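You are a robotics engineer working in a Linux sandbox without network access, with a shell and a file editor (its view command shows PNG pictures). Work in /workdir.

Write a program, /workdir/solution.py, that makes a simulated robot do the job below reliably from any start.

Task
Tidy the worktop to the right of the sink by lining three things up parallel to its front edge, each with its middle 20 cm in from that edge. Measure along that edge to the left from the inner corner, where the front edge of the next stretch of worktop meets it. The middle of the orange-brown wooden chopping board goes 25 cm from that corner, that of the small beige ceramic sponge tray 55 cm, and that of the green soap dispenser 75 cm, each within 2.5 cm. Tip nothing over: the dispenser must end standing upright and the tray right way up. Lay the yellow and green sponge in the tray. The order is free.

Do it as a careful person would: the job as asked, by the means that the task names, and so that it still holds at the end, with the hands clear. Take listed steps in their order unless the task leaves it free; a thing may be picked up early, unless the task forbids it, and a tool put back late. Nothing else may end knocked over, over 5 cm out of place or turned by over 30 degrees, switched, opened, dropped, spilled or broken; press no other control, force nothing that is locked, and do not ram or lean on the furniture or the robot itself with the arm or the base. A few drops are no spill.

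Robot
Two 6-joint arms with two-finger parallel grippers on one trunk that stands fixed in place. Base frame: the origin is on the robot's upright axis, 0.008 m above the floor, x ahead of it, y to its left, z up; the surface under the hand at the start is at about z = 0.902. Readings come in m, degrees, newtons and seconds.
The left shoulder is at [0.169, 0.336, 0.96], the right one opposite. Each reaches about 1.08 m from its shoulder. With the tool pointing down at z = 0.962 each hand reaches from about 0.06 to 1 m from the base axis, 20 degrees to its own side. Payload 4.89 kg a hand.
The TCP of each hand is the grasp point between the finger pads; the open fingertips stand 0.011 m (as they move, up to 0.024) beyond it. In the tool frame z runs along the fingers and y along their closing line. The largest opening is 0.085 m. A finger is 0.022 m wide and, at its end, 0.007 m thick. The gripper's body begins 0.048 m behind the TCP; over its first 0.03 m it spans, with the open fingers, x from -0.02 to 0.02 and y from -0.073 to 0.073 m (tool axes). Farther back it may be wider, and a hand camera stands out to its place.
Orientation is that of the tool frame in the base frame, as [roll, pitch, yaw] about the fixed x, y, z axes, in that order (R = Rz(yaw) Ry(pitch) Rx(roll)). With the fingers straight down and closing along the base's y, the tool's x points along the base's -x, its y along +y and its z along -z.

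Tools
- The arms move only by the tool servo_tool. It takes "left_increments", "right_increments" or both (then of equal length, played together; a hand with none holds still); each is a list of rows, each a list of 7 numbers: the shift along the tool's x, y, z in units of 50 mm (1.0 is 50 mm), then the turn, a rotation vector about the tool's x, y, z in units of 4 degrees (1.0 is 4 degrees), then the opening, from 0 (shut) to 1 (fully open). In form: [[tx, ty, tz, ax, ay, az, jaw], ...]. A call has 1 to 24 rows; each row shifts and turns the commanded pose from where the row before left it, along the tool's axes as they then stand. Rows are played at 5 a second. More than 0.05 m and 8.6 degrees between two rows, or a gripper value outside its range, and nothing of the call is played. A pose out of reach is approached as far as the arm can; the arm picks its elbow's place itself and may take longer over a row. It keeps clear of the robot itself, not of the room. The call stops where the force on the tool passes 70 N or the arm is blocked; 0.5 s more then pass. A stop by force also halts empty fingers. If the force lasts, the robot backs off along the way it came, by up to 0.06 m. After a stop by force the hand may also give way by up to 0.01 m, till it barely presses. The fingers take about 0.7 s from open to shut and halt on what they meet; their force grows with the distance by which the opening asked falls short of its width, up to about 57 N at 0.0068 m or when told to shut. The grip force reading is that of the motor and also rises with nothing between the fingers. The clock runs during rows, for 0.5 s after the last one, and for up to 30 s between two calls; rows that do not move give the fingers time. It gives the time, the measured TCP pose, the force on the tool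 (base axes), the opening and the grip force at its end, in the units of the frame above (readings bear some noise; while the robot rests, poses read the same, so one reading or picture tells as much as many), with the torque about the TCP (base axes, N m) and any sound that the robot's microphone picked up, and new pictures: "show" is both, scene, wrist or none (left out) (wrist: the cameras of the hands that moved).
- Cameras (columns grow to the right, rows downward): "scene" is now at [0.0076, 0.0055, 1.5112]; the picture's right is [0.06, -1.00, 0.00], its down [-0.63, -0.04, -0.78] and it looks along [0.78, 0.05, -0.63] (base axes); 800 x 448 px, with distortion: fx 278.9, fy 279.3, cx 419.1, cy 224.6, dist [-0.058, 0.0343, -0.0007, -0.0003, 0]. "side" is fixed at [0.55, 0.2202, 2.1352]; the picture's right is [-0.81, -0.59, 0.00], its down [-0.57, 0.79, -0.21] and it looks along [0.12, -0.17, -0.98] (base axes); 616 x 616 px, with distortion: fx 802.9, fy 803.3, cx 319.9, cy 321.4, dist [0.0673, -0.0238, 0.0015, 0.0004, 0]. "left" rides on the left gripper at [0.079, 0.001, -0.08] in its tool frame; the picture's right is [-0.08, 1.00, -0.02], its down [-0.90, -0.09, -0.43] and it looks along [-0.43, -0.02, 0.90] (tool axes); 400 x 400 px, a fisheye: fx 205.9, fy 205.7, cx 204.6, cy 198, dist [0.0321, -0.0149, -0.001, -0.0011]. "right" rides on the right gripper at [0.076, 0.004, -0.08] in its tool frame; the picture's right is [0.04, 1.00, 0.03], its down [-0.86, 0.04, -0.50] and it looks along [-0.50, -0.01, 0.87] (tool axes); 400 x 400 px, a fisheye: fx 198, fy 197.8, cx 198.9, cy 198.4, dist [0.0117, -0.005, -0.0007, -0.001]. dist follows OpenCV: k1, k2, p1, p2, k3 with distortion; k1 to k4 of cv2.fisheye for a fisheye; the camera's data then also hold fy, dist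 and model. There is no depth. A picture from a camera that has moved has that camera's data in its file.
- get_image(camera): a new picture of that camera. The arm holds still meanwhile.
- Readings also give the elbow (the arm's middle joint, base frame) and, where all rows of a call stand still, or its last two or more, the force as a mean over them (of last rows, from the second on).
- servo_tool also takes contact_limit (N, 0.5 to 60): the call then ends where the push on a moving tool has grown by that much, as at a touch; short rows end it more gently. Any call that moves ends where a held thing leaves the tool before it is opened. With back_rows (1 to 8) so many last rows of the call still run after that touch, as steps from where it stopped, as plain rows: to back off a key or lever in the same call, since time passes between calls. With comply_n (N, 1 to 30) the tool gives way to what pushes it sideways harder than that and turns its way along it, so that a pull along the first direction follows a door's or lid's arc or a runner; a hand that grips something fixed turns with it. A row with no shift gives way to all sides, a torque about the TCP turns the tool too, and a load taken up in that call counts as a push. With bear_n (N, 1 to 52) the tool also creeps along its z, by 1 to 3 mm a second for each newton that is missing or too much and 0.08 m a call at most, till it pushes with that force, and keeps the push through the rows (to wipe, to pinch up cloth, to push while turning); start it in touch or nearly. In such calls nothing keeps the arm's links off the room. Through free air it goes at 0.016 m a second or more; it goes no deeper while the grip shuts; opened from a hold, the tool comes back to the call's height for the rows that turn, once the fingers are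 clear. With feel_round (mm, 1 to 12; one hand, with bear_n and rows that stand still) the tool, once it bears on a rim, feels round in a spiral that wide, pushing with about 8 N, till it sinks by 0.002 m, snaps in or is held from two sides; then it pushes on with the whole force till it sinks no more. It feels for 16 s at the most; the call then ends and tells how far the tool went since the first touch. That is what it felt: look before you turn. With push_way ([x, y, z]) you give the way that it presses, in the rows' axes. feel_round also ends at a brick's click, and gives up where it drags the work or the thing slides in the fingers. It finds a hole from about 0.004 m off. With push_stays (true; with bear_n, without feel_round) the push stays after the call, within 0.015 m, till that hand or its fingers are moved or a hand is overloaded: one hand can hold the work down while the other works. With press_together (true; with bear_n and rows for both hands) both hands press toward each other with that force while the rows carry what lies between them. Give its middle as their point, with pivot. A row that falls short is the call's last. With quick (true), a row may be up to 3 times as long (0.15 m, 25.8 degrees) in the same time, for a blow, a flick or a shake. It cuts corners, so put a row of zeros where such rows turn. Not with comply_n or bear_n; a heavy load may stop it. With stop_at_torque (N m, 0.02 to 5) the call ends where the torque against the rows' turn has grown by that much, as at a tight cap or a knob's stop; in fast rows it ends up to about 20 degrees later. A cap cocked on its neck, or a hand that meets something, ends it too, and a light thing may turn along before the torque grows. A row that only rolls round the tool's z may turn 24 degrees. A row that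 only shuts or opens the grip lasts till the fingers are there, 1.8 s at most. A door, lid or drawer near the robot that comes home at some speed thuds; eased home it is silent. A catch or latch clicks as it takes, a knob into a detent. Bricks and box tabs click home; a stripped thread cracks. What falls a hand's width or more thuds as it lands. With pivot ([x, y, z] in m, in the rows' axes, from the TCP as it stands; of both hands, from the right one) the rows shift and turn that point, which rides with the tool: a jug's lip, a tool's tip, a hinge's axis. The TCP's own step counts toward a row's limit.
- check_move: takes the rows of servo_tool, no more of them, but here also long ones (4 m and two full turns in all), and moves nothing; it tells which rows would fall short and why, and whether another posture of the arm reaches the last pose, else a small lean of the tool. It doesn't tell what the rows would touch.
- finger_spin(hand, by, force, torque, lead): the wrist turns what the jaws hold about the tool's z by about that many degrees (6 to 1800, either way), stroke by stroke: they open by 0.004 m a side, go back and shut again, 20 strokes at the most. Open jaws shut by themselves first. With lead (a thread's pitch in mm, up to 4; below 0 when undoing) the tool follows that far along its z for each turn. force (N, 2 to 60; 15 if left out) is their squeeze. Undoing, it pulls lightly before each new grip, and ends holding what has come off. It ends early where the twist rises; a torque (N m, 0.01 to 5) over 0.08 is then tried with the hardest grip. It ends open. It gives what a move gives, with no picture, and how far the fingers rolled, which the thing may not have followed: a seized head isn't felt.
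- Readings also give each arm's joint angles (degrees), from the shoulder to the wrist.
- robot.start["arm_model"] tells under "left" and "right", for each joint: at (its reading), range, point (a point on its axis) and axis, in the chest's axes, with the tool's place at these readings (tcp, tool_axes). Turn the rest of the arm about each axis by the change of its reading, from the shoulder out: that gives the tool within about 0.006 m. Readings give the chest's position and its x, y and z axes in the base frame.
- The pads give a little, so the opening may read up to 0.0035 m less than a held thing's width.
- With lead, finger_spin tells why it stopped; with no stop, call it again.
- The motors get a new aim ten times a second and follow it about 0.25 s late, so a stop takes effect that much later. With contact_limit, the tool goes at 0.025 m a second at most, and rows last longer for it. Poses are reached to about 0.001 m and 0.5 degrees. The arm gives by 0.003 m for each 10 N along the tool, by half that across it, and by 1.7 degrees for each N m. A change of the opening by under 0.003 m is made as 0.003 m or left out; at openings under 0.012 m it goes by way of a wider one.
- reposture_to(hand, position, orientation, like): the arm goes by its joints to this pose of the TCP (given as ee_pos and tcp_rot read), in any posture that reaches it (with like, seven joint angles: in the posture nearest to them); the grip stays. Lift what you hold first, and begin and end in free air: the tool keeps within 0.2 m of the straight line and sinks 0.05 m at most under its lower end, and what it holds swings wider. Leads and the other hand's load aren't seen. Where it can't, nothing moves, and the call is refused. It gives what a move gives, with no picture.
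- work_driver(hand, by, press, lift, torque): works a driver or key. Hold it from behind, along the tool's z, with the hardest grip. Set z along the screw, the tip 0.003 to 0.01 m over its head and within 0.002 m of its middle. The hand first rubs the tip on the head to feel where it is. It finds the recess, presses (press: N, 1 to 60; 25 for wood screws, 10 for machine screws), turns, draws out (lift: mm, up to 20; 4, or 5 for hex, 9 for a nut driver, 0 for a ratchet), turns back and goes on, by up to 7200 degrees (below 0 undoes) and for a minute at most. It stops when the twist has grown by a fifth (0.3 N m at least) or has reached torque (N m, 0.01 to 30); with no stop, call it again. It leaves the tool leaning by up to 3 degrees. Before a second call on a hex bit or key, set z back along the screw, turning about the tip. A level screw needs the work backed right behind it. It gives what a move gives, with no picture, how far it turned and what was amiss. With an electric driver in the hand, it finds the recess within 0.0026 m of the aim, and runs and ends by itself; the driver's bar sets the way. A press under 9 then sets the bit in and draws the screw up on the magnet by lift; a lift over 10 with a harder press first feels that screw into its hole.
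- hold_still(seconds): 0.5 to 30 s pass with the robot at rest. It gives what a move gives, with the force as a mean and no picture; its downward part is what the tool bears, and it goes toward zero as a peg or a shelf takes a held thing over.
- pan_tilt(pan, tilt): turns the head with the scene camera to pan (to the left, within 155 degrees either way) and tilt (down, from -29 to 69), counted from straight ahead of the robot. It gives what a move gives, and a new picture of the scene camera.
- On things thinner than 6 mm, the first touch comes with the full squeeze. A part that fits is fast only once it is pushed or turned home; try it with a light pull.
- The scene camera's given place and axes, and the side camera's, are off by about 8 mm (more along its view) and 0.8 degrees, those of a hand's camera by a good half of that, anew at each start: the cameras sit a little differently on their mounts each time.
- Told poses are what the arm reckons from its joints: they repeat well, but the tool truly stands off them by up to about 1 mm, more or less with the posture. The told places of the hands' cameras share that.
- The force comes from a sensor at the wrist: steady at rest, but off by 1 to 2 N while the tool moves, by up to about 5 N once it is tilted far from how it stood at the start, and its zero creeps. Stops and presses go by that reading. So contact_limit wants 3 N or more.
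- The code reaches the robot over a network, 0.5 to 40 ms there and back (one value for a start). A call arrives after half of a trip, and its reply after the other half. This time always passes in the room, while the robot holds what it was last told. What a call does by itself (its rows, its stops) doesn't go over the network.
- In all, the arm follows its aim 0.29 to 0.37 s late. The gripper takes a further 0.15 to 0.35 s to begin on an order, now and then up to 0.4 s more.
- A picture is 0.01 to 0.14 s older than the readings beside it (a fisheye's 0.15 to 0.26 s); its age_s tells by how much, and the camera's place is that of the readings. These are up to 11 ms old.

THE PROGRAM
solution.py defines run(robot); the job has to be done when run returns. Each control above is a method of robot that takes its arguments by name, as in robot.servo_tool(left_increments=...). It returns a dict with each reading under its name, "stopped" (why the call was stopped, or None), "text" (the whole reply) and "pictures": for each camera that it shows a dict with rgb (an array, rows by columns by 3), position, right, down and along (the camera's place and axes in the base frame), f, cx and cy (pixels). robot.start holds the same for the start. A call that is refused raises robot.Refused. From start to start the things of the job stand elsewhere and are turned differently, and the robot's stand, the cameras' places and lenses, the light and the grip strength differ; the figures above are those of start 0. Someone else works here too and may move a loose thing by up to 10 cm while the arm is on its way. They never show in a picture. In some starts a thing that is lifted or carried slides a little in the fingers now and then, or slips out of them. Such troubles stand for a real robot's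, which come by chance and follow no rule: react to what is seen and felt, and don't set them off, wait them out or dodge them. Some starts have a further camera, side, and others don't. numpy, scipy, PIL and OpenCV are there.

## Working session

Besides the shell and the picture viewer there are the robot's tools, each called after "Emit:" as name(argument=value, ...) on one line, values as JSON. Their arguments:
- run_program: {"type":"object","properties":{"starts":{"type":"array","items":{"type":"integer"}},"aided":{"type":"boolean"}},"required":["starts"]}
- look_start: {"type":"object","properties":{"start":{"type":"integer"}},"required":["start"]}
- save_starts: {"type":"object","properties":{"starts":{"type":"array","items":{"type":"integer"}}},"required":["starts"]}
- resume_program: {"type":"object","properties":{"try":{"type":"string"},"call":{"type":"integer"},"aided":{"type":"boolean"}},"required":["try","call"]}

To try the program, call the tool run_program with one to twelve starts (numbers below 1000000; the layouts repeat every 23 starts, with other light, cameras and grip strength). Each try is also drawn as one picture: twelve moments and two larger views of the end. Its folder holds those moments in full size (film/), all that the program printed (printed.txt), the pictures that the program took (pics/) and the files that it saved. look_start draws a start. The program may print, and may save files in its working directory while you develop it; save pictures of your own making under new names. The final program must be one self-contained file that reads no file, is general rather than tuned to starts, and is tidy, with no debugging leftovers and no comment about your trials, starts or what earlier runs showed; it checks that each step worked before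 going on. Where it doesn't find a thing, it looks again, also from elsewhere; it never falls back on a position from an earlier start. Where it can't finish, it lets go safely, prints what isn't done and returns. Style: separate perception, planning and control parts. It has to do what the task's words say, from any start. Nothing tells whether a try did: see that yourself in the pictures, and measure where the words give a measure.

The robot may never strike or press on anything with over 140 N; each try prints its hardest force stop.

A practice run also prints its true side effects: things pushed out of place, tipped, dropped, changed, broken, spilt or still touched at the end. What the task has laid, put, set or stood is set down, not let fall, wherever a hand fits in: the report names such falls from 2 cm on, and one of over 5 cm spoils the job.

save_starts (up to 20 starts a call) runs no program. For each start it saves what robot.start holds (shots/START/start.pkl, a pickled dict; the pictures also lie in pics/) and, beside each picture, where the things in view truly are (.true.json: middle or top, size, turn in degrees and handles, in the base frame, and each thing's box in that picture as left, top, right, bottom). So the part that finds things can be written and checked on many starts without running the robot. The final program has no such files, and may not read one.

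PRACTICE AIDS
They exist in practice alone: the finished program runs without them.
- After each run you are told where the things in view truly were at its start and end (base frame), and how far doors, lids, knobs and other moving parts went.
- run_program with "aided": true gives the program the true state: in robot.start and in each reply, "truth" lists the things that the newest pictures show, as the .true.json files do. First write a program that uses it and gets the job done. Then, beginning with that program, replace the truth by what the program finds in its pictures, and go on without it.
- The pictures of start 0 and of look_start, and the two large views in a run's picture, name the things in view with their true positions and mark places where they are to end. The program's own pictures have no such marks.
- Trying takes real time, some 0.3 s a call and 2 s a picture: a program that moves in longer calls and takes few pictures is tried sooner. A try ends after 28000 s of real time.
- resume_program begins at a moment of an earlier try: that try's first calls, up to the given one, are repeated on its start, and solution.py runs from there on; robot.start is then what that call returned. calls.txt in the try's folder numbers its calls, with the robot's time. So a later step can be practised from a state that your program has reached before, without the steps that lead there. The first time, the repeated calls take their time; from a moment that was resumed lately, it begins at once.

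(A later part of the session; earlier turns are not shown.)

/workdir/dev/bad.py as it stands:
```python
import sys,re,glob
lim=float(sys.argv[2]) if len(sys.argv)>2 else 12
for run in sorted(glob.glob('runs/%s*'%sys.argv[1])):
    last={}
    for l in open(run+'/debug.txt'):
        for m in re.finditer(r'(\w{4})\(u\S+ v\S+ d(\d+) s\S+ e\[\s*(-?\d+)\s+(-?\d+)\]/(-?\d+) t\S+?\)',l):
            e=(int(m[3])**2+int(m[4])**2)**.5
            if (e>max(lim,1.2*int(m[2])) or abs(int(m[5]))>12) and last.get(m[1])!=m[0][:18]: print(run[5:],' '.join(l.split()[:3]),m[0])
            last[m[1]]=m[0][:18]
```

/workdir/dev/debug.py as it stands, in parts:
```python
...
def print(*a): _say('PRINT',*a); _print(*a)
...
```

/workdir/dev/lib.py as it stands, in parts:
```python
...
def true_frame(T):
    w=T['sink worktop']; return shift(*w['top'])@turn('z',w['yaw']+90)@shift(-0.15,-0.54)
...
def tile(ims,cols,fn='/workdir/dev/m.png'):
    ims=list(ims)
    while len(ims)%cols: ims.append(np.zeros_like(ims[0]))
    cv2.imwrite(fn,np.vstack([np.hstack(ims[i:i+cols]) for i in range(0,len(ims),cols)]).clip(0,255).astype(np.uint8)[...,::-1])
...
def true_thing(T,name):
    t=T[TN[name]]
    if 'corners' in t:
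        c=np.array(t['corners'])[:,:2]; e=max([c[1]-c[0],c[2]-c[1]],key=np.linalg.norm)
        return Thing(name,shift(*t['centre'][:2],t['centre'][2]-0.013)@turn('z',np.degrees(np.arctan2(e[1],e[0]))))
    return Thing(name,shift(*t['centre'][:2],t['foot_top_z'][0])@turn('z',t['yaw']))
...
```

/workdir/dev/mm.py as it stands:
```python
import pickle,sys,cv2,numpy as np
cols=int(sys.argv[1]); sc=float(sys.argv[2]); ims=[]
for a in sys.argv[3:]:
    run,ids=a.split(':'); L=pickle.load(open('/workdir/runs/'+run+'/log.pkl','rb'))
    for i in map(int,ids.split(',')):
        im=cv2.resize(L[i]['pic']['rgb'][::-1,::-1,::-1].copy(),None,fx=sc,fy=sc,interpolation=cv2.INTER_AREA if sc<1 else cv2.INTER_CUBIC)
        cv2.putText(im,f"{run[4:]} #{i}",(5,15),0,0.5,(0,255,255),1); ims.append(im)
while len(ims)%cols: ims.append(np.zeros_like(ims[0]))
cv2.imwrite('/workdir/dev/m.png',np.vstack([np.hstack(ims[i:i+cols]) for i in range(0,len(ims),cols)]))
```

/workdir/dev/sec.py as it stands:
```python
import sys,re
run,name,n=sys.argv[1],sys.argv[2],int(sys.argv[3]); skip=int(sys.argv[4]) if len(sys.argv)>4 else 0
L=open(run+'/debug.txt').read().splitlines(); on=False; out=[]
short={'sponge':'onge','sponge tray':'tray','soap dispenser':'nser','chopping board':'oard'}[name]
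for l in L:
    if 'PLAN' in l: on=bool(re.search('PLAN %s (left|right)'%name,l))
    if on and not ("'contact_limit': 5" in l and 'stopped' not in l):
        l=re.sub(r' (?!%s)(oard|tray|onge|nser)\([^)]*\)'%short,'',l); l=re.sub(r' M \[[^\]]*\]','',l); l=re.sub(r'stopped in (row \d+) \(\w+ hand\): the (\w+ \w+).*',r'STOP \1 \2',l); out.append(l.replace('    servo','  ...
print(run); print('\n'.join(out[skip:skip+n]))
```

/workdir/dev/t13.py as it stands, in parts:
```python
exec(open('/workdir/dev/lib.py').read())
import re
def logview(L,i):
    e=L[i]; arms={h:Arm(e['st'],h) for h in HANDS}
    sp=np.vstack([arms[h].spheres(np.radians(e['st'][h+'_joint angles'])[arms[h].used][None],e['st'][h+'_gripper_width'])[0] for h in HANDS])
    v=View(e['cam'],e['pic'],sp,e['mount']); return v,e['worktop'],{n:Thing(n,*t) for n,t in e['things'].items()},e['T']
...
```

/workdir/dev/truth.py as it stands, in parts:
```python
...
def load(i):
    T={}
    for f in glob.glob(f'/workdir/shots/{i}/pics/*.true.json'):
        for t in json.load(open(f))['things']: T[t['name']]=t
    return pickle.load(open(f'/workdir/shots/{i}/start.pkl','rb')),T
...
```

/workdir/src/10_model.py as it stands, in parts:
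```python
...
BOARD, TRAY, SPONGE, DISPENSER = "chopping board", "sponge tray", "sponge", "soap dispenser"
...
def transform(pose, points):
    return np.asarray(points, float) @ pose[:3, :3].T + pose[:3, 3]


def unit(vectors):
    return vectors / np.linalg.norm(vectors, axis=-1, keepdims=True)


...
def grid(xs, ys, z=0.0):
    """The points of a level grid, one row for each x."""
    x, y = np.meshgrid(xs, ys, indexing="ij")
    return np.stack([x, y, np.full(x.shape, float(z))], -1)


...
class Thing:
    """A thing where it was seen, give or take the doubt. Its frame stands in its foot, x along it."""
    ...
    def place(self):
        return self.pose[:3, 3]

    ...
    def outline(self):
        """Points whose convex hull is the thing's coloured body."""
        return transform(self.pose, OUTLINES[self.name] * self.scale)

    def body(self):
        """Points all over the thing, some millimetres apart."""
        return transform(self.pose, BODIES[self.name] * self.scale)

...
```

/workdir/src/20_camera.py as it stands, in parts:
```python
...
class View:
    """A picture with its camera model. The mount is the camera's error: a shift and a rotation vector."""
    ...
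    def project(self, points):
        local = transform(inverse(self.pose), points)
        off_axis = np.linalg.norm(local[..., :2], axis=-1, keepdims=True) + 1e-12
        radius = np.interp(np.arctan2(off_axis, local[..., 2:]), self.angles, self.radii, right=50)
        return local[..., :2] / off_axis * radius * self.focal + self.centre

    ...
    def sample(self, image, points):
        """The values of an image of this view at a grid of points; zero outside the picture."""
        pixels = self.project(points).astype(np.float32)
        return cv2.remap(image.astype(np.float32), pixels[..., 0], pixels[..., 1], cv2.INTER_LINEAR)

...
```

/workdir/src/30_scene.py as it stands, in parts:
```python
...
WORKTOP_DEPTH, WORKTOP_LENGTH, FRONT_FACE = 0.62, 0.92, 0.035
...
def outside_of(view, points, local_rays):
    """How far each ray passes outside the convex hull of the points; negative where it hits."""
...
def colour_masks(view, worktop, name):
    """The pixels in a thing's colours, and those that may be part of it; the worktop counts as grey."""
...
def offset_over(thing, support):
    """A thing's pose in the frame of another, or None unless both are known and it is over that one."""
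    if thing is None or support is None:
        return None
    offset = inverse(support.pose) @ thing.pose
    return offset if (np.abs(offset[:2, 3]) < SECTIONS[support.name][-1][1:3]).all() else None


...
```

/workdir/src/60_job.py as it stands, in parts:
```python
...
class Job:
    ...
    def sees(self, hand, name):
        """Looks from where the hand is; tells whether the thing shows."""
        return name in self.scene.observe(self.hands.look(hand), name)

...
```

Emit:
run_program(starts=[0,2,3,7,9,11,12,17,18,19,20,22], aided=true)

```text
start 0: the program ran to its end; ended at 319 s after 209 calls; force stops 0; side effects: none; picture: runs/010_start0/film.png
truly, at the start (base frame, m): soap dispenser middle [0.962, 0.234, 0.985], turned -16.0 degrees; sink worktop top [0.565, -0.089, 0.902], turned -94.0 degrees; wooden chopping board middle [0.578, -0.168, 0.91], turned -74.0 degrees; sponge tray middle [0.781, 0.169, 0.915], turned -90.0 degrees; sponge middle [0.957, 0.011, 0.915]; whisk middle [0.786, -0.185, 0.916], turned -56.0 degrees
truly, at the end (base frame, m): soap dispenser middle [0.632, 0.117, 0.985], turned -13.0 degrees; sink worktop top [0.565, -0.089, 0.902], turned -94.0 degrees; wooden chopping board middle [0.598, -0.382, 0.91], turned -93.0 degrees; sponge tray middle [0.618, -0.084, 0.915], turned -94.0 degrees; sponge middle [0.618, -0.084, 0.919]
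truly, parts that move: soap dispenser pump slides from 0 (shut) to 13 (open) mm: -0 at the start, -0 to -0 on the way, -0 at the end; tap lever turns from 0 (shut) to 40 (open) degrees: 0 at the start, 0 to 0 on the way, 0 at the end; worktop socket left switch turns from -10 (shut) to 10 (open) degrees: 10 at the start, 10 to 10 on the way, 10 at the end
Starting again with the chopping board: it lies elsewhere now
Starting again with the soap dispenser: it lies elsewhere now
Everything is in its place.

start 2: the program ran to its end; ended at 291 s after 188 calls; force stops 0; side effects: none; picture: runs/010_start2/film.png
truly, at the start (base frame, m): soap dispenser middle [0.936, 0.18, 0.997], turned 145.0 degrees; sink worktop top [0.516, -0.031, 0.914], turned -92.0 degrees; wooden chopping board middle [0.568, -0.03, 0.922], turned -72.0 degrees; sponge tray middle [0.76, 0.144, 0.927], turned -88.0 degrees; sponge middle [0.886, -0.221, 0.927]; whisk middle [0.787, -0.105, 0.928], turned -76.0 degrees; worktop socket left switch middle [0.983, -0.397, 1.141], turned to 10.0 degrees (shut -10.0, open 10.0)
truly, at the end (base frame, m): soap dispenser middle [0.576, 0.176, 0.997], turned 149.0 degrees; sink worktop top [0.516, -0.031, 0.914], turned -92.0 degrees; wooden chopping board middle [0.56, -0.324, 0.922], turned -91.0 degrees; sponge tray middle [0.565, -0.029, 0.927], turned -94.0 degrees; sponge middle [0.566, -0.025, 0.931]; soap dispenser pump middle [0.585, 0.171, 1.102], slid to -0.0 (shut 0.0, open 0.013)
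truly, parts that move: worktop socket left switch turns from -10 (shut) to 10 (open) degrees: 10 at the start, 10 to 10 on the way, 10 at the end; worktop socket right switch turns from -10 (shut) to 10 (open) degrees: 10 at the start, 10 to 10 on the way, 10 at the end; soap dispenser pump slides from 0 (shut) to 13 (open) mm: -0 at the start, -0 to -0 on the way, -0 at the end
Everything is in its place.

start 3: the program ran to its end; ended at 263 s after 163 calls; force stops 0; side effects: none; picture: runs/010_start3/film.png
truly, at the start (base frame, m): soap dispenser middle [0.811, 0.11, 0.99], turned 80.0 degrees; sink worktop top [0.458, -0.12, 0.906], turned -97.0 degrees; wooden chopping board middle [0.417, -0.183, 0.915], turned -77.0 degrees; sponge tray middle [0.654, 0.098, 0.919], turned -93.0 degrees; sponge middle [0.81, -0.203, 0.919]; whisk middle [0.659, -0.138, 0.922], turned -101.0 degrees
truly, at the end (base frame, m): soap dispenser middle [0.531, 0.084, 0.99], turned 79.0 degrees; sink worktop top [0.458, -0.12, 0.906], turned -97.0 degrees; wooden chopping board middle [0.479, -0.41, 0.915], turned -95.0 degrees; sponge tray middle [0.511, -0.115, 0.919], turned -97.0 degrees; sponge middle [0.511, -0.112, 0.923]
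truly, parts that move: soap dispenser pump slides from 0 (shut) to 13 (open) mm: -0 at the start, -0 to -0 on the way, -0 at the end; worktop socket left switch turns from -10 (shut) to 10 (open) degrees: 10 at the start, 10 to 10 on the way, 10 at the end; worktop socket right switch turns from -10 (shut) to 10 (open) degrees: 10 at the start, 10 to 10 on the way, 10 at the end
Everything is in its place.

start 7: the program ran to its end; ended at 331 s after 205 calls; force stops 0; side effects: none; picture: runs/010_start7/film.png
truly, at the start (base frame, m): soap dispenser middle [0.813, 0.339, 0.998], turned -71.0 degrees; sink worktop top [0.442, -0.028, 0.915], turned -89.0 degrees; wooden chopping board middle [0.524, -0.131, 0.923], turned -69.0 degrees; sponge tray middle [0.627, 0.247, 0.928], turned -85.0 degrees; sponge middle [0.85, 0.017, 0.928]; mixer tap spout middle [0.753, 0.777, 1.176], turned to 42.0 degrees (shut 0.0, open 60.0); whisk middle [0.707, -0.028, 0.929], turned -124.0 degrees
truly, at the end (base frame, m): soap dispenser middle [0.485, 0.182, 0.998], turned -75.0 degrees; sink worktop top [0.442, -0.028, 0.915], turned -89.0 degrees; wooden chopping board middle [0.502, -0.319, 0.923], turned -88.0 degrees; sponge tray middle [0.493, -0.019, 0.928], turned -89.0 degrees; sponge middle [0.494, -0.023, 0.932]; soap dispenser pump middle [0.483, 0.191, 1.103], slid to -0.0 (shut 0.0, open 0.013); mixer tap spout middle [0.753, 0.777, 1.176], turned to 42.0 degrees (shut 0.0, open 60.0)
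truly, parts that move: mixer tap spout turns from 0 (shut) to 60 (open) degrees: 42 at the start, 42 to 42 on the way, 42 at the end; worktop socket left switch turns from -10 (shut) to 10 (open) degrees: 10 at the start, 10 to 10 on the way, 10 at the end; worktop socket right switch turns from -10 (shut) to 10 (open) degrees: 10 at the start, 10 to 10 on the way, 10 at the end; soap dispenser pump slides from 0 (shut) to 13 (open) mm: -0 at the start, -0 to -0 on the way, -0 at the end; tap lever turns from 0 (shut) to 40 (open) degrees: 0 at the start, 0 to 0 on the way, 0 at the end
Everything is in its place.

start 9: the program ran to its end; ended at 294 s after 169 calls; force stops 0; side effects: none; picture: runs/010_start9/film.png
truly, at the start (base frame, m): soap dispenser middle [0.881, 0.126, 0.996], turned -30.0 degrees; sink worktop top [0.467, -0.084, 0.913], turned -96.0 degrees; wooden chopping board middle [0.42, -0.126, 0.921], turned -76.0 degrees; sponge tray middle [0.843, -0.042, 0.926], turned -92.0 degrees; sponge middle [0.775, -0.308, 0.926]; whisk middle [0.718, -0.105, 0.927], turned -72.0 degrees
truly, at the end (base frame, m): soap dispenser middle [0.547, 0.117, 0.996], turned -24.0 degrees; sink worktop top [0.467, -0.084, 0.913], turned -96.0 degrees; wooden chopping board middle [0.489, -0.376, 0.921], turned -95.0 degrees; sponge tray middle [0.525, -0.081, 0.926], turned -95.0 degrees; sponge middle [0.525, -0.082, 0.93]
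truly, parts that move: worktop socket left switch turns from -10 (shut) to 10 (open) degrees: 10 at the start, 10 to 10 on the way, 10 at the end; worktop socket right switch turns from -10 (shut) to 10 (open) degrees: 10 at the start, 10 to 10 on the way, 10 at the end; soap dispenser pump slides from 0 (shut) to 13 (open) mm: -0 at the start, -0 to -0 on the way, -0 at the end
Everything is in its place.

start 11: the program ran to its end; ended at 306 s after 191 calls; force stops 0; side effects: none; picture: runs/010_start11/film.png
truly, at the start (base frame, m): soap dispenser middle [0.923, 0.328, 0.991], turned -21.0 degrees; sink worktop top [0.589, -0.019, 0.907], turned -85.0 degrees; wooden chopping board middle [0.542, -0.056, 0.916], turned -65.0 degrees; sponge tray middle [0.782, 0.219, 0.92], turned -81.0 degrees; sponge middle [0.98, -0.064, 0.92]
truly, at the end (base frame, m): soap dispenser middle [0.619, 0.194, 0.991], turned -21.0 degrees; sink worktop top [0.589, -0.019, 0.907], turned -85.0 degrees; wooden chopping board middle [0.668, -0.304, 0.916], turned -84.0 degrees; sponge tray middle [0.64, -0.003, 0.92], turned -86.0 degrees; sponge middle [0.64, -0.003, 0.924]; soap dispenser pump middle [0.61, 0.198, 1.096], slid to -0.0 (shut 0.0, open 0.013)
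truly, parts that move: worktop socket left switch turns from -10 (shut) to 10 (open) degrees: 10 at the start, 10 to 10 on the way, 10 at the end; worktop socket right switch turns from -10 (shut) to 10 (open) degrees: 10 at the start, 10 to 10 on the way, 10 at the end; soap dispenser pump slides from 0 (shut) to 13 (open) mm: -0 at the start, -0 to -0 on the way, -0 at the end
Everything is in its place.

start 12: the program ran to its end; ended at 356 s after 226 calls; force stops 0; side effects: none; picture: runs/010_start12/film.png
truly, at the start (base frame, m): soap dispenser middle [0.9, 0.194, 0.998], turned 86.0 degrees; sink worktop top [0.453, -0.033, 0.915], turned -90.0 degrees; wooden chopping board middle [0.447, -0.162, 0.923], turned -70.0 degrees; sponge tray middle [0.786, 0.021, 0.928], turned -86.0 degrees; sponge middle [0.79, -0.167, 0.928]; whisk middle [0.652, -0.061, 0.929], turned -71.0 degrees; soap dispenser pump middle [0.899, 0.184, 1.103], slid to -0.0 (shut 0.0, open 0.013); worktop socket left switch middle [0.93, -0.386, 1.142], turned to 10.0 degrees (shut -10.0, open 10.0)
truly, at the end (base frame, m): soap dispenser middle [0.503, 0.175, 0.998], turned 85.0 degrees; sink worktop top [0.453, -0.033, 0.915], turned -90.0 degrees; wooden chopping board middle [0.506, -0.326, 0.923], turned -89.0 degrees; sponge tray middle [0.501, -0.026, 0.928], turned -90.0 degrees; sponge middle [0.502, -0.029, 0.932]; soap dispenser pump middle [0.502, 0.166, 1.103], slid to -0.0 (shut 0.0, open 0.013); mixer tap spout middle [0.787, 0.762, 1.176], turned to 42.0 degrees (shut 0.0, open 60.0)
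truly, parts that move: soap dispenser pump slides from 0 (shut) to 13 (open) mm: -0 at the start, -0 to -0 on the way, -0 at the end; worktop socket left switch turns from -10 (shut) to 10 (open) degrees: 10 at the start, 10 to 10 on the way, 10 at the end; mixer tap spout turns from 0 (shut) to 60 (open) degrees: 42 at the start, 42 to 42 on the way, 42 at the end; worktop socket right switch turns from -10 (shut) to 10 (open) degrees: 10 at the start, 10 to 10 on the way, 10 at the end
Starting again with the chopping board: it lies elsewhere now
Everything is in its place.

start 17: the program ran to its end; ended at 272 s after 165 calls; force stops 0; side effects: none; picture: runs/010_start17/film.png
truly, at the start (base frame, m): soap dispenser middle [0.9, 0.201, 0.998], turned -169.0 degrees; sink worktop top [0.517, -0.065, 0.914], turned -88.0 degrees; wooden chopping board middle [0.479, -0.268, 0.923], turned -68.0 degrees; sponge tray middle [0.883, 0.039, 0.927], turned -84.0 degrees; sponge middle [0.877, -0.205, 0.927]
truly, at the end (base frame, m): soap dispenser middle [0.561, 0.144, 0.998], turned -168.0 degrees; sink worktop top [0.517, -0.065, 0.914], turned -88.0 degrees; wooden chopping board middle [0.582, -0.356, 0.923], turned -87.0 degrees; sponge tray middle [0.568, -0.056, 0.927], turned -88.0 degrees; sponge middle [0.568, -0.055, 0.931]; mixer tap spout middle [0.817, 0.744, 1.176], turned to 42.0 degrees (shut 0.0, open 60.0)
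truly, parts that move: mixer tap spout turns from 0 (shut) to 60 (open) degrees: 42 at the start, 42 to 42 on the way, 42 at the end; worktop socket left switch turns from -10 (shut) to 10 (open) degrees: 10 at the start, 10 to 10 on the way, 10 at the end; worktop socket right switch turns from -10 (shut) to 10 (open) degrees: 10 at the start, 10 to 10 on the way, 10 at the end; soap dispenser pump slides from 0 (shut) to 13 (open) mm: -0 at the start, -0 to -0 on the way, -0 at the end
Everything is in its place.

start 18: the program ran to its end; ended at 359 s after 240 calls; force stops 0; side effects: none; picture: runs/010_start18/film.png
truly, at the start (base frame, m): soap dispenser middle [0.799, 0.224, 0.992], turned 0.0 degrees; sink worktop top [0.472, -0.082, 0.908], turned -94.0 degrees; wooden chopping board middle [0.434, -0.294, 0.917], turned -74.0 degrees; sponge tray middle [0.678, 0.15, 0.921], turned -90.0 degrees; sponge middle [0.901, -0.046, 0.921]; whisk middle [0.743, -0.136, 0.922], turned -40.0 degrees
truly, at the end (base frame, m): soap dispenser middle [0.539, 0.121, 0.992], turned 0.0 degrees; sink worktop top [0.472, -0.082, 0.908], turned -94.0 degrees; wooden chopping board middle [0.503, -0.372, 0.917], turned -93.0 degrees; sponge tray middle [0.52, -0.075, 0.921], turned -93.0 degrees; sponge middle [0.52, -0.076, 0.925]
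truly, parts that move: soap dispenser pump slides from 0 (shut) to 13 (open) mm: -0 at the start, -0 to -0 on the way, -0 at the end; worktop socket right switch turns from -10 (shut) to 10 (open) degrees: 10 at the start, 10 to 10 on the way, 10 at the end
Starting again with the sponge tray: it lies elsewhere now
Everything is in its place.

start 19: the program ran to its end; ended at 321 s after 207 calls; force stops 0; side effects: none; picture: runs/010_start19/film.png
truly, at the start (base frame, m): soap dispenser middle [0.865, 0.105, 0.993], turned -167.0 degrees; sink worktop top [0.403, -0.137, 0.91], turned -95.0 degrees; wooden chopping board middle [0.381, -0.244, 0.918], turned -75.0 degrees; sponge tray middle [0.663, 0.093, 0.923], turned -91.0 degrees; sponge middle [0.83, -0.029, 0.923]; whisk middle [0.645, -0.266, 0.924], turned -132.0 degrees; soap dispenser pump middle [0.874, 0.107, 1.098], slid to -0.0 (shut 0.0, open 0.013)
truly, at the end (base frame, m): soap dispenser middle [0.47, 0.067, 0.993], turned -165.0 degrees; sink worktop top [0.403, -0.137, 0.91], turned -95.0 degrees; wooden chopping board middle [0.428, -0.435, 0.918], turned -95.0 degrees; sponge tray middle [0.452, -0.132, 0.923], turned -95.0 degrees; sponge middle [0.455, -0.117, 0.927]; mixer tap spout middle [0.809, 0.624, 1.172], turned to 42.0 degrees (shut 0.0, open 60.0); whisk middle [0.645, -0.266, 0.924], turned -132.0 degrees; worktop socket left switch middle [0.846, -0.532, 1.137], turned to 10.0 degrees (shut -10.0, open 10.0); worktop socket right switch middle [0.843, -0.554, 1.137], turned to 10.0 degrees (shut -10.0, open 10.0)
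truly, parts that move: soap dispenser pump slides from 0 (shut) to 13 (open) mm: -0 at the start, -0 to -0 on the way, -0 at the end; mixer tap spout turns from 0 (shut) to 60 (open) degrees: 42 at the start, 42 to 42 on the way, 42 at the end; worktop socket right switch turns from -10 (shut) to 10 (open) degrees: 10 at the start, 10 to 10 on the way, 10 at the end; worktop socket left switch turns from -10 (shut) to 10 (open) degrees: 10 at the start, 10 to 10 on the way, 10 at the end
Everything is in its place.

start 20: the program ran to its end; ended at 283 s after 182 calls; force stops 0; side effects: none; picture: runs/010_start20/film.png
truly, at the start (base frame, m): soap dispenser middle [0.765, 0.24, 0.998], turned 146.0 degrees; sink worktop top [0.506, -0.075, 0.914], turned -90.0 degrees; wooden chopping board middle [0.583, -0.132, 0.923], turned -70.0 degrees; sponge tray middle [0.657, 0.121, 0.927], turned -86.0 degrees; sponge middle [0.888, 0.148, 0.927]; soap dispenser pump middle [0.773, 0.235, 1.103], slid to -0.0 (shut 0.0, open 0.013); whisk middle [0.775, -0.135, 0.929], turned -41.0 degrees
truly, at the end (base frame, m): soap dispenser middle [0.557, 0.133, 0.998], turned 148.0 degrees; sink worktop top [0.506, -0.075, 0.914], turned -90.0 degrees; wooden chopping board middle [0.559, -0.366, 0.923], turned -90.0 degrees; sponge tray middle [0.559, -0.07, 0.927], turned -100.0 degrees; sponge middle [0.558, -0.064, 0.931]; mixer tap spout middle [0.836, 0.722, 1.176], turned to 42.0 degrees (shut 0.0, open 60.0)
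truly, parts that move: soap dispenser pump slides from 0 (shut) to 13 (open) mm: -0 at the start, -0 to -0 on the way, -0 at the end; mixer tap spout turns from 0 (shut) to 60 (open) degrees: 42 at the start, 42 to 42 on the way, 42 at the end; worktop socket left switch turns from -10 (shut) to 10 (open) degrees: 10 at the start, 10 to 10 on the way, 10 at the end; worktop socket right switch turns from -10 (shut) to 10 (open) degrees: 10 at the start, 10 to 10 on the way, 10 at the end
Everything is in its place.

start 22: the program ran to its end; ended at 251 s after 158 calls; force stops 0; side effects: none; picture: runs/010_start22/film.png
truly, at the start (base frame, m): soap dispenser middle [0.794, 0.26, 0.986], turned 35.0 degrees; sink worktop top [0.39, -0.068, 0.902], turned -88.0 degrees; wooden chopping board middle [0.394, -0.191, 0.911], turned -68.0 degrees; sponge tray middle [0.573, 0.206, 0.915], turned -84.0 degrees; sponge middle [0.737, -0.046, 0.915]; soap dispenser pump middle [0.786, 0.255, 1.091], slid to -0.0 (shut 0.0, open 0.013); whisk middle [0.629, -0.077, 0.917], turned -100.0 degrees; worktop socket left switch middle [0.877, -0.406, 1.13], turned to 10.0 degrees (shut -10.0, open 10.0); worktop socket right switch middle [0.878, -0.428, 1.13], turned to 10.0 degrees (shut -10.0, open 10.0)
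truly, at the end (base frame, m): soap dispenser middle [0.433, 0.141, 0.986], turned 41.0 degrees; sink worktop top [0.39, -0.068, 0.902], turned -88.0 degrees; wooden chopping board middle [0.451, -0.358, 0.911], turned -87.0 degrees; sponge tray middle [0.441, -0.058, 0.915], turned -88.0 degrees; sponge middle [0.441, -0.058, 0.919]; mixer tap spout middle [0.699, 0.738, 1.164], turned to 42.0 degrees (shut 0.0, open 60.0); tap lever middle [0.758, 0.733, 0.975], turned to 0.0 degrees (shut 0.0, open 40.0); soap dispenser pump middle [0.426, 0.135, 1.091], slid to -0.0 (shut 0.0, open 0.013); dish brush middle [0.774, 0.513, 0.924], turned -77.0 degrees
truly, parts that move: soap dispenser pump slides from 0 (shut) to 13 (open) mm: -0 at the start, -0 to -0 on the way, -0 at the end; worktop socket left switch turns from -10 (shut) to 10 (open) degrees: 10 at the start, 10 to 10 on the way, 10 at the end; worktop socket right switch turns from -10 (shut) to 10 (open) degrees: 10 at the start, 10 to 10 on the way, 10 at the end; mixer tap spout turns from 0 (shut) to 60 (open) degrees: 42 at the start, 42 to 42 on the way, 42 at the end; tap lever turns from 0 (shut) to 40 (open) degrees: 0 at the start, 0 to 0 on the way, 0 at the end
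Everything is in its place.
```

```bash
cd /workdir && ls runs/010_start20; for r in runs/010_*; do echo "${r:9} $(grep -E 'PLAN|PRINT S' $r/debug.txt | sed -E 's/ +/ /g; s/PLAN //; s/chopping //; s/soap //; s/sponge tray/tray/; s/ g[0-9.]+//; s/ rough0//; s/ [0-9.]+s$//; s/PRINT Starting again with the/!!/' | tr '\n' '|')"; done; python dev/bad.py 010; python dev/sec.py runs/010_start20 sponge 60; tail -4 runs/010_start20/debug.txt
```

```text
calls.txt
clutter.npy
debug.txt
film
film.png
log.pkl
pics
printed.txt
solution.py
start0  43.1 board right c0.3 skew0 hop0| 67.2 !! board: it lies elsewhere now| 71.2 board right c0.4 skew0 hop0|103.0 tray left c0.5 skew0 hop0|145.8 dispenser left c0.3 skew0 hop0|192.1 sponge right c5.0 skew180 hop0 rough1|237.5 sponge right c1.5 skew180 hop7|294.9 dispenser left c0.3 skew0 hop0|300.3 !! dispenser: it lies elsewhere now|301.8 None|315.5 None|
start11  43.9 board right c0.2 skew0 hop0| 87.5 tray left c0.4 skew0 hop0|129.7 dispenser left c0.3 skew36 hop0|180.4 sponge right c6.4 skew188 hop0 rough1|231.2 sponge left c2.6 skew0 hop9|286.2 None|302.5 None|
start12  43.4 board right c0.3 skew0 hop0| 63.2 !! board: it lies elsewhere now| 66.6 board right c0.3 skew0 hop0| 94.6 tray left c3.3 skew0 hop0|151.8 sponge right c3.1 skew180 hop11|261.6 tray left c2.7 skew0 hop0|293.4 dispenser left c0.3 skew0 hop0|337.4 None|352.8 None|
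start17  43.3 board right c0.3 skew0 hop0| 84.1 tray left c4.5 skew0 hop10|141.7 sponge right c4.2 skew-8 hop10|215.8 dispenser left c0.3 skew0 hop0|257.2 None|269.4 None|
start18  41.5 board right c0.3 skew0 hop0| 77.3 tray left c0.5 skew0 hop0|119.1 dispenser left c0.3 skew0 hop0|163.8 sponge left c5.2 skew200 hop0 rough1|206.2 tray right c0.5 skew0 hop0|218.1 !! tray: it lies elsewhere now|219.5 sponge right c1.5 skew180 hop7|303.7 tray right c2.8 skew0 hop0|337.1 None|356.0 None|
start19  44.0 board right c0.3 skew0 hop0| 85.1 tray left c0.5 skew0 hop0|127.5 sponge right c1.9 skew0 hop6|218.9 tray right c3.1 skew0 hop0|255.8 dispenser left c0.4 skew336 hop0|304.0 None|317.9 None|
start2  42.3 board right c0.3 skew0 hop0| 87.8 tray left c0.5 skew0 hop0|128.1 dispenser left c0.3 skew0 hop0|174.9 sponge right c6.1 skew200 hop0 rough1|220.8 sponge right c1.9 skew172 hop6|269.1 None|287.7 None|
start20  43.4 board right c0.3 skew0 hop0| 87.4 tray left c0.5 skew0 hop0|126.6 sponge right c2.8 skew8 hop7|223.4 dispenser left c0.3 skew0 hop0|267.6 None|280.0 None|
start22  43.9 board right c0.3 skew0 hop0| 84.3 tray left c0.5 skew0 hop0|125.8 sponge left c2.9 skew0 hop14|181.5 dispenser right c0.4 skew48 hop0|230.9 None|248.5 None|
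start3  43.5 board right c0.3 skew0 hop0| 84.8 tray left c0.8 skew0 hop0|125.9 sponge right c3.2 skew0 hop13|197.9 dispenser left c0.3 skew12 hop0|247.1 None|260.6 None|
start7  44.0 board right c0.3 skew0 hop0| 86.6 tray left c0.5 skew0 hop0|129.1 sponge right c3.9 skew-8 hop15|230.5 tray left c2.6 skew0 hop0|267.2 dispenser left c0.3 skew12 hop0|314.6 None|328.2 None|
start9  43.4 board right c0.3 skew0 hop0| 87.3 dispenser left c0.3 skew12 hop0|148.1 tray right c4.8 skew0 hop9|206.8 sponge right c1.7 skew0 hop7|275.0 None|291.3 None|
010_start0 244.4 #44 r nser(u0.730 v0.220 d14 s0.98 e[ 17 -22]/0 t0)
010_start0 281.5 #51 r onge(u0.788 v0.196 d21 s1.02 e[ 10 239]/7 tNone)
010_start18 206.2 #38 l tray(u0.526 v0.191 d18 s0.98 e[-11 -25]/1 t0)
010_start20 167.1 #29 r onge(u0.665 v0.204 d14 s1.03 e[  3 110]/8 tNone)
runs/010_start20
126.6 PLAN sponge right c2.8 g0.6 skew8 hop7 rough0 0.3s
137.4 s r 1 {} h0.1470 F [-0.7, -0.7, 1.1] w 0.0724 0.0 
140.5 #23 r onge(u0.765 v0.530 d5 s1.01 e[0 0]/-0 tNone)
145.3 #24 r onge(u0.765 v0.529 d4 s1.01 e[-1  1]/-0 tNone)
148.5 #25 r onge(u0.764 v0.529 d4 s1.00 e[-1 -1]/0 tNone)
151.7 #26 r onge(u0.764 v0.529 d4 s1.00 e[-1 -1]/0 tNone)
151.7 s r 1 {} h0.0335 F [-0.6, -1.0, 3.7] w 0.0411 4.3 
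153.4 s r 6 {} h0.0487 F [0.3, -0.6, 0.7] w 0.0408 2.6 
156.3 #27 held true centre [ 4.2 -0.9  8. ] tilt None foot -0.914
156.3 s r 24 {} h0.0646 F [0.2, -0.2, -0.4] w 0.0408 3.0 
161.8 s r 13 {} h0.0734 F [0.3, -0.4, -1.4] w 0.0408 2.8 
166.0 #28 held true centre [ 3.3 -0.9  8.8] tilt None foot -0.914
167.1 #29 r onge(u0.665 v0.204 d14 s1.03 e[  3 110]/8 tNone)
167.1 s r 12 {'cl': 4.0} h0.0405 F [0.0, -0.7, 0.3] w 0.0408 3.5 
170.6 s r 1 {} h0.0404 F [-0.2, -0.9, -0.4] w 0.0568 0.0 
171.9 s r 9 {'cl': 16.0} h0.0370 F [0.3, -2.0, 5.1] w 0.0568 0.1 
175.4 s r 1 {} h0.0473 F [0.6, -0.4, -1.6] w 0.07 0.1 
176.6 s r 1 {} h0.0575 F [0.1, -0.3, -1.8] w 0.07 0.0 
178.5 #30 r
178.5 s r 1 {} h0.0580 F [-0.2, -0.7, -1.5] w 0.0568 0.1 
180.4 s r 19 {'cl': 16.0} h0.0361 F [-0.1, -1.4, 3.1] w 0.0568 0.0 
186.4 s r 1 {} h0.0489 F [-0.2, -0.6, -1.1] w 0.07 0.0 
187.6 s r 1 {} h0.0570 F [-0.2, -0.5, -1.4] w 0.07 0.1 
189.4 #31 r
189.4 s r 1 {} h0.0572 F [0.1, -0.7, -1.1] w 0.0568 0.0 
191.2 s r 19 {'cl': 16.0} h0.0366 F [-0.3, -1.2, 3.0] w 0.0568 0.0 
197.2 s r 1 {} h0.0483 F [0.1, -0.5, -1.4] w 0.07 0.0 
198.4 s r 1 {} h0.0576 F [-0.3, -0.5, -1.7] w 0.07 0.2 
200.3 #32 r
200.3 s r 1 {} h0.0579 F [-0.1, -0.6, -1.5] w 0.0568 0.0 
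202.2 s r 24 {'cl': 16.0} h0.0361 F [-0.1, -0.8, 2.5] w 0.0568 0.0 
209.2 s r 1 {} h0.0492 F [0.3, -0.5, -1.3] w 0.07 0.1 
210.4 s r 1 {} h0.0571 F [-0.1, -0.6, -1.1] w 0.07 0.0 
212.2 #33 r
216.5 #34 r
221.0 s r 1 {} h0.2805 F [-0.1, 0.4, 0.0] w 0.0847 0.0 
223.4 #35 r onge(u0.553 v0.200 d7 s1.00 e[0 0]/-0 tNone)
272.1 #45 l oard(u0.251 v0.200 d3 s0.99 e[-1  0]/0 t0) tray(u0.550 v0.201 d4 s0.99 e[0 3]/10 t0) onge(u0.553 v0.200 d8 s1.00 e[0 1]/-0 tNone) nser(u0.748 v0.196 d6 s1.01 e[-3 -2]/0 t0)
280.0 #46 r oard(u0.251 v0.200 d5 s1.00 e[-1  0]/0 t0) tray(u0.550 v0.201 d4 s0.99 e[0 3]/10 t0) onge(u0.553 v0.200 d8 s1.00 e[0 1]/-0 tNone)
280.0 PLAN None 0.0s
282.8 PRINT Everything is in its place.
```

```bash
cd /workdir && for s in 7 12 18 19 17 9 3; do echo "== $s"; awk '/PLAN/{on=($3=="sponge" && $4!="tray"); k=0} /held/{k++} on && k>=2 && /#/' runs/010_start$s/debug.txt | sed -E 's/ (oard|nser)\([^)]*\)//g' | cut -c1-140 | tail -7; done; python dev/mm.py 4 0.9 010_start20:29,30,33,34
```

```text
== 7
176.8 #28 held true centre [1.2 0.7 7.3] tilt None foot -0.915
178.0 #29 r tray(u0.550 v0.201 d4 s1.00 e[0 0]/-0 t0)
190.3 #30 r tray(u0.550 v0.201 d4 s1.00 e[ 1 -3]/-3 t0)
201.9 #31 r tray(u0.550 v0.201 d4 s1.00 e[ 1 -3]/-3 t0)
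213.3 #32 r tray(u0.550 v0.201 d4 s1.00 e[ 0 -2]/-4 t0)
226.5 #33 r tray(u0.550 v0.201 d4 s1.00 e[ 0 -1]/-4 t0)
230.5 #34 r tray(u0.552 v0.201 d6 s0.99 e[0 0]/-0 t0) onge(u0.548 v0.203 d10 s1.01 e[ 1 -1]/-1 tNone)
== 12
207.8 #33 r tray(u0.547 v0.202 d3 s1.00 e[1 0]/-0 t0)
219.1 #34 r tray(u0.547 v0.202 d3 s1.00 e[1 0]/-0 t0)
230.3 #35 r tray(u0.545 v0.202 d3 s1.00 e[1 0]/-0 t0)
242.8 #36 r tray(u0.545 v0.202 d3 s1.00 e[ 1 -2]/10 t0) onge(u0.549 v0.201 d11 s1.05 e[0 2]/4 tNone)
246.8 #37 r tray(u0.548 v0.202 d5 s1.00 e[1 1]/-1 t0)
252.5 #38 r tray(u0.548 v0.202 d6 s1.00 e[1 0]/-0 t0)
261.6 #39 l tray(u0.548 v0.202 d6 s1.00 e[1 0]/-0 t0) onge(u0.547 v0.201 d9 s1.00 e[0 0]/-2 tNone)
== 18
251.7 #46 held true centre [-0.9  0.5  9.2] tilt None foot -0.907
252.8 #47 r tray(u0.550 v0.201 d4 s0.99 e[ 0 -1]/-0 t0)
264.1 #48 r tray(u0.550 v0.201 d4 s0.99 e[0 0]/1 t0)
275.2 #49 r tray(u0.550 v0.201 d4 s0.99 e[-1  3]/5 t0)
286.8 #50 r tray(u0.550 v0.201 d4 s0.99 e[-1  4]/8 t0)
299.6 #51 r
303.7 #52 r tray(u0.545 v0.200 d5 s0.99 e[-1 -1]/0 t0) onge(u0.545 v0.202 d9 s1.01 e[2 1]/2 tNone)
== 19
166.5 #28 held true centre [-0.7  0.2  8.6] tilt None foot -0.909
167.6 #29 r tray(u0.550 v0.199 d4 s0.99 e[-1  0]/0 t0)
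179.2 #30 r tray(u0.550 v0.199 d4 s0.99 e[0 2]/3 t0)
190.5 #31 r tray(u0.550 v0.199 d4 s0.99 e[1 6]/8 t0)
202.0 #32 r tray(u0.536 v0.197 d6 s0.96 e[ 0 -3]/0 t0)
214.8 #33 r tray(u0.526 v0.188 d5 s0.97 e[-1 -2]/-0 t0) onge(u0.542 v0.194 d8 s1.03 e[-5  2]/-6 tNone)
218.9 #34 r tray(u0.528 v0.190 d6 s0.99 e[0 0]/-0 t0) onge(u0.542 v0.194 d8 s1.03 e[-5  2]/-6 tNone)
== 17
183.5 #28 held true centre [0.4 0.7 7.4] tilt None foot -0.915
184.6 #29 r tray(u0.550 v0.200 d4 s0.99 e[-1 -1]/0 t0)
196.1 #30 r tray(u0.550 v0.200 d3 s0.99 e[0 0]/-0 t0) onge(u0.551 v0.192 d10 s1.05 e[-9 -1]/-12 tNone)
199.9 #31 r tray(u0.550 v0.200 d4 s0.99 e[0 0]/-0 t0)
205.8 #32 r tray(u0.550 v0.201 d5 s0.99 e[1 0]/0 t0)
215.8 #33 l tray(u0.550 v0.201 d6 s1.00 e[0 0]/0 t0) onge(u0.552 v0.199 d9 s1.00 e[-2  1]/-3 tNone)
== 9
240.5 #37 held true centre [ 0.3 -0.1  8.9] tilt None foot -0.913
241.6 #38 r tray(u0.549 v0.201 d5 s0.98 e[0 0]/-0 t0)
253.6 #39 r tray(u0.549 v0.201 d4 s0.99 e[ 0 -1]/-1 t0)
264.8 #40 r tray(u0.550 v0.203 d4 s0.99 e[0 0]/-0 t0) onge(u0.549 v0.201 d10 s1.03 e[-2  0]/-5 tNone)
268.9 #41 r tray(u0.550 v0.204 d5 s1.00 e[1 0]/0 t0)
275.0 #42 r tray(u0.550 v0.205 d7 s1.00 e[1 0]/0 t0) onge(u0.549 v0.204 d10 s1.00 e[1 0]/0 tNone)
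== 3
169.4 #27 held true centre [ 1.1 -0.2  7.7] tilt None foot -0.907
170.5 #28 r tray(u0.550 v0.202 d4 s0.99 e[0 0]/0 t0)
182.3 #29 r tray(u0.550 v0.201 d4 s0.98 e[ 0 -1]/0 t0)
193.9 #30 r tray(u0.550 v0.201 d3 s0.99 e[-1  0]/0 t0) onge(u0.552 v0.201 d10 s1.03 e[ 0 -1]/0 tNone)
197.9 #31 r onge(u0.552 v0.202 d10 s1.02 e[ 1 -2]/-1 tNone)
```

View /workdir/dev/m.png

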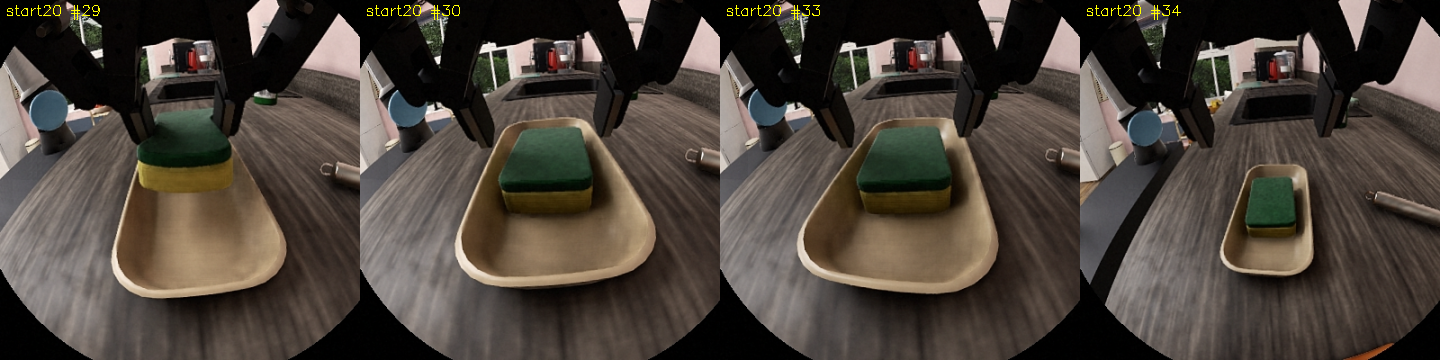

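```bash
cd /workdir && cat > dev/t14.py <<'E'
exec(open('/workdir/dev/t13.py').read().split("if __name__")[0])
def intray(runs):
    for run in sorted(glob.glob(runs)):
        L=pickle.load(open(run+'/log.pkl','rb'))
        for i,e in enumerate(L):
            T=e['T']
            if 'sponge' not in T or 'sponge tray' not in T: continue
            s,t=true_thing(T,SPONGE),true_thing(T,TRAY); o=offset_over(s,t)
            if o is not None and abs(o[2,3]-0.004)<0.002: yield run,L,i,s,t
if __name__=='__main__':
    ims=[]
    for a in sys.argv[1:]:
        run,i=a.split(':'); L=pickle.load(open('runs/'+run+'/log.pkl','rb')); v,W,things,T=logview(L,int(i)); s=true_thing(T,SPONGE)
        m,f=colour_masks(v,W,SPONGE); c=v.project(s.place+(0,0,.013)).astype(int); h=int(np.ptp(v.project(s.outline()),axis=0).max()*.85)
        im=v.rgb.copy(); im2=(255*(im/255)**.7).astype(np.uint8); b=m&~ndimage.binary_erosion(m); im2[b]=(255,0,255)
        cr=lambda x:cv2.resize(cv2.getRectSubPix(x,(2*h,2*h),(float(c[0]),float(c[1])))[::-1,::-1],(240,240),interpolation=cv2.INTER_NEAREST)
        ims.append(cr(im2))
    tile(ims,6)
E
python dev/t14.py 010_start20:30 010_start20:34 010_start7:30 010_start12:33 010_start12:37 010_start12:38 010_start18:48 010_start19:30 010_start17:31 010_start17:32 010_start9:41 010_start3:29
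```

```text
(no output)
```

View /workdir/dev/m.png

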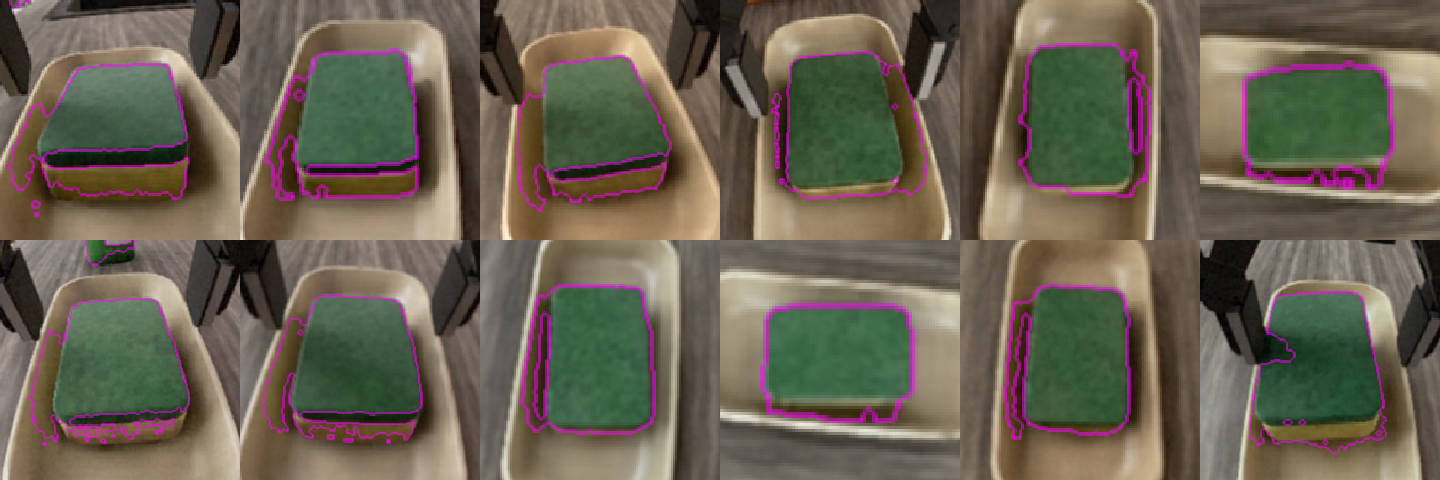

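```bash
cd /workdir && cat > dev/t15.py <<'E'
exec(open('/workdir/dev/t13.py').read().split("if __name__")[0])
D=[]
for run in sorted(glob.glob('runs/010_*')+glob.glob('runs/007_*')):
    L=pickle.load(open(run+'/log.pkl','rb'))
    for i,e in enumerate(L):
        T=e['T']
        if i<9 or 'sponge' not in T or 'sponge tray' not in T: continue
        s,t=true_thing(T,SPONGE),true_thing(T,TRAY); o=offset_over(s,t); h=s.place[2]-true_frame(T)[2,3]
        kind='tray' if o is not None and abs(h-0.0045)<0.002 else 'top' if o is None and abs(h)<0.002 else None
        if not kind: continue
        v,W,things,T=logview(L,i)
        if e['st'][e['cam']+'_gripper_width']<0.05 and np.linalg.norm(v.eye-s.place)<.2: continue
        if np.linalg.norm(v.eye-s.place)>0.45 or unit(v.eye-s.place)[2]<.5 or v.sample(v.clear,s.body()[None]).mean()<.8: continue
        v.__dict__.pop('pixel_rays',None); v.__dict__.pop('clear',None)
        D.append((run[5:]+':%d'%i,kind,v,W,things,s,t))
pickle.dump([(a,k,v.__dict__,W,{n:(x.pose,x.scale,x.doubt) for n,x in th.items()},s.pose,t.pose) for a,k,v,W,th,s,t in D],open('dev/sponges.pkl','wb')); print(len(D))
E
python dev/t15.py; cat > dev/t16.py <<'E'
exec(open('/workdir/dev/lib.py').read())
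def data():
    for a,k,d,W,th,s,t in pickle.load(open('dev/sponges.pkl','rb')):
        v=View.__new__(View); v.__dict__.update(d); yield a,k,v,W,{n:Thing(n,*x) for n,x in th.items()},Thing(SPONGE,s),Thing(TRAY,t)
if __name__=='__main__':
  im=np.full((2,500,500,3),255,np.uint8); rng=np.random.default_rng(0); pts=[]
  for a,k,v,W,th,s,t in data():
    top=transform(W,grid(np.arange(0.02,WORKTOP_DEPTH,0.01),np.arange(0,WORKTOP_LENGTH,0.01))); sh=v.sample(v.log_rgb,top); bare=v.sees(top)&(np.ptp(sh,axis=2)<.8)
    c=v.log_rgb-np.median(sh[bare],0)
    face=(outside_of(v,s.outline()[28:],v.pixel_rays)<-0.003)&v.clear; o=outside_of(v,s.outline(),v.pixel_rays); ringm=(o>.003)&(o<.015)&v.clear
    for m,col in ((face,(0,150,0) if k=='tray' else (0,0,255)),(ringm,(255,0,0) if k=='tray' else (120,120,120))):
        if m.sum(): pts+=[(p,col) for p in rng.choice(c[m],100)]
  for j in rng.permutation(len(pts)):
    (r,g,b),col=pts[j]
    for n,(x,y) in enumerate(((g-r,g),(2*g-r-b,g))):
        X,Y=int(125+x*(250 if n==0 else 200)),int(250-y*125)
        if 0<=X<500 and 0<=Y<500: im[n,Y,X]=col
  for n in range(2):
    for x in np.arange(-.4,1.9,.2): X=int(125+x*(250 if n==0 else 200)); im[n,::6,min(X,499)]=0; cv2.putText(im[n],'%.1f'%x,(X-10,495),0,.35,(0,0,0))
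    for y in np.arange(-1.5,2,.5): im[n,int(250-y*125),::6]=0; cv2.putText(im[n],'%.1f'%y,(0,int(250-y*125)),0,.35,(0,0,0))
  tile(im,2)
E
python dev/t16.py
```

```text
235
```

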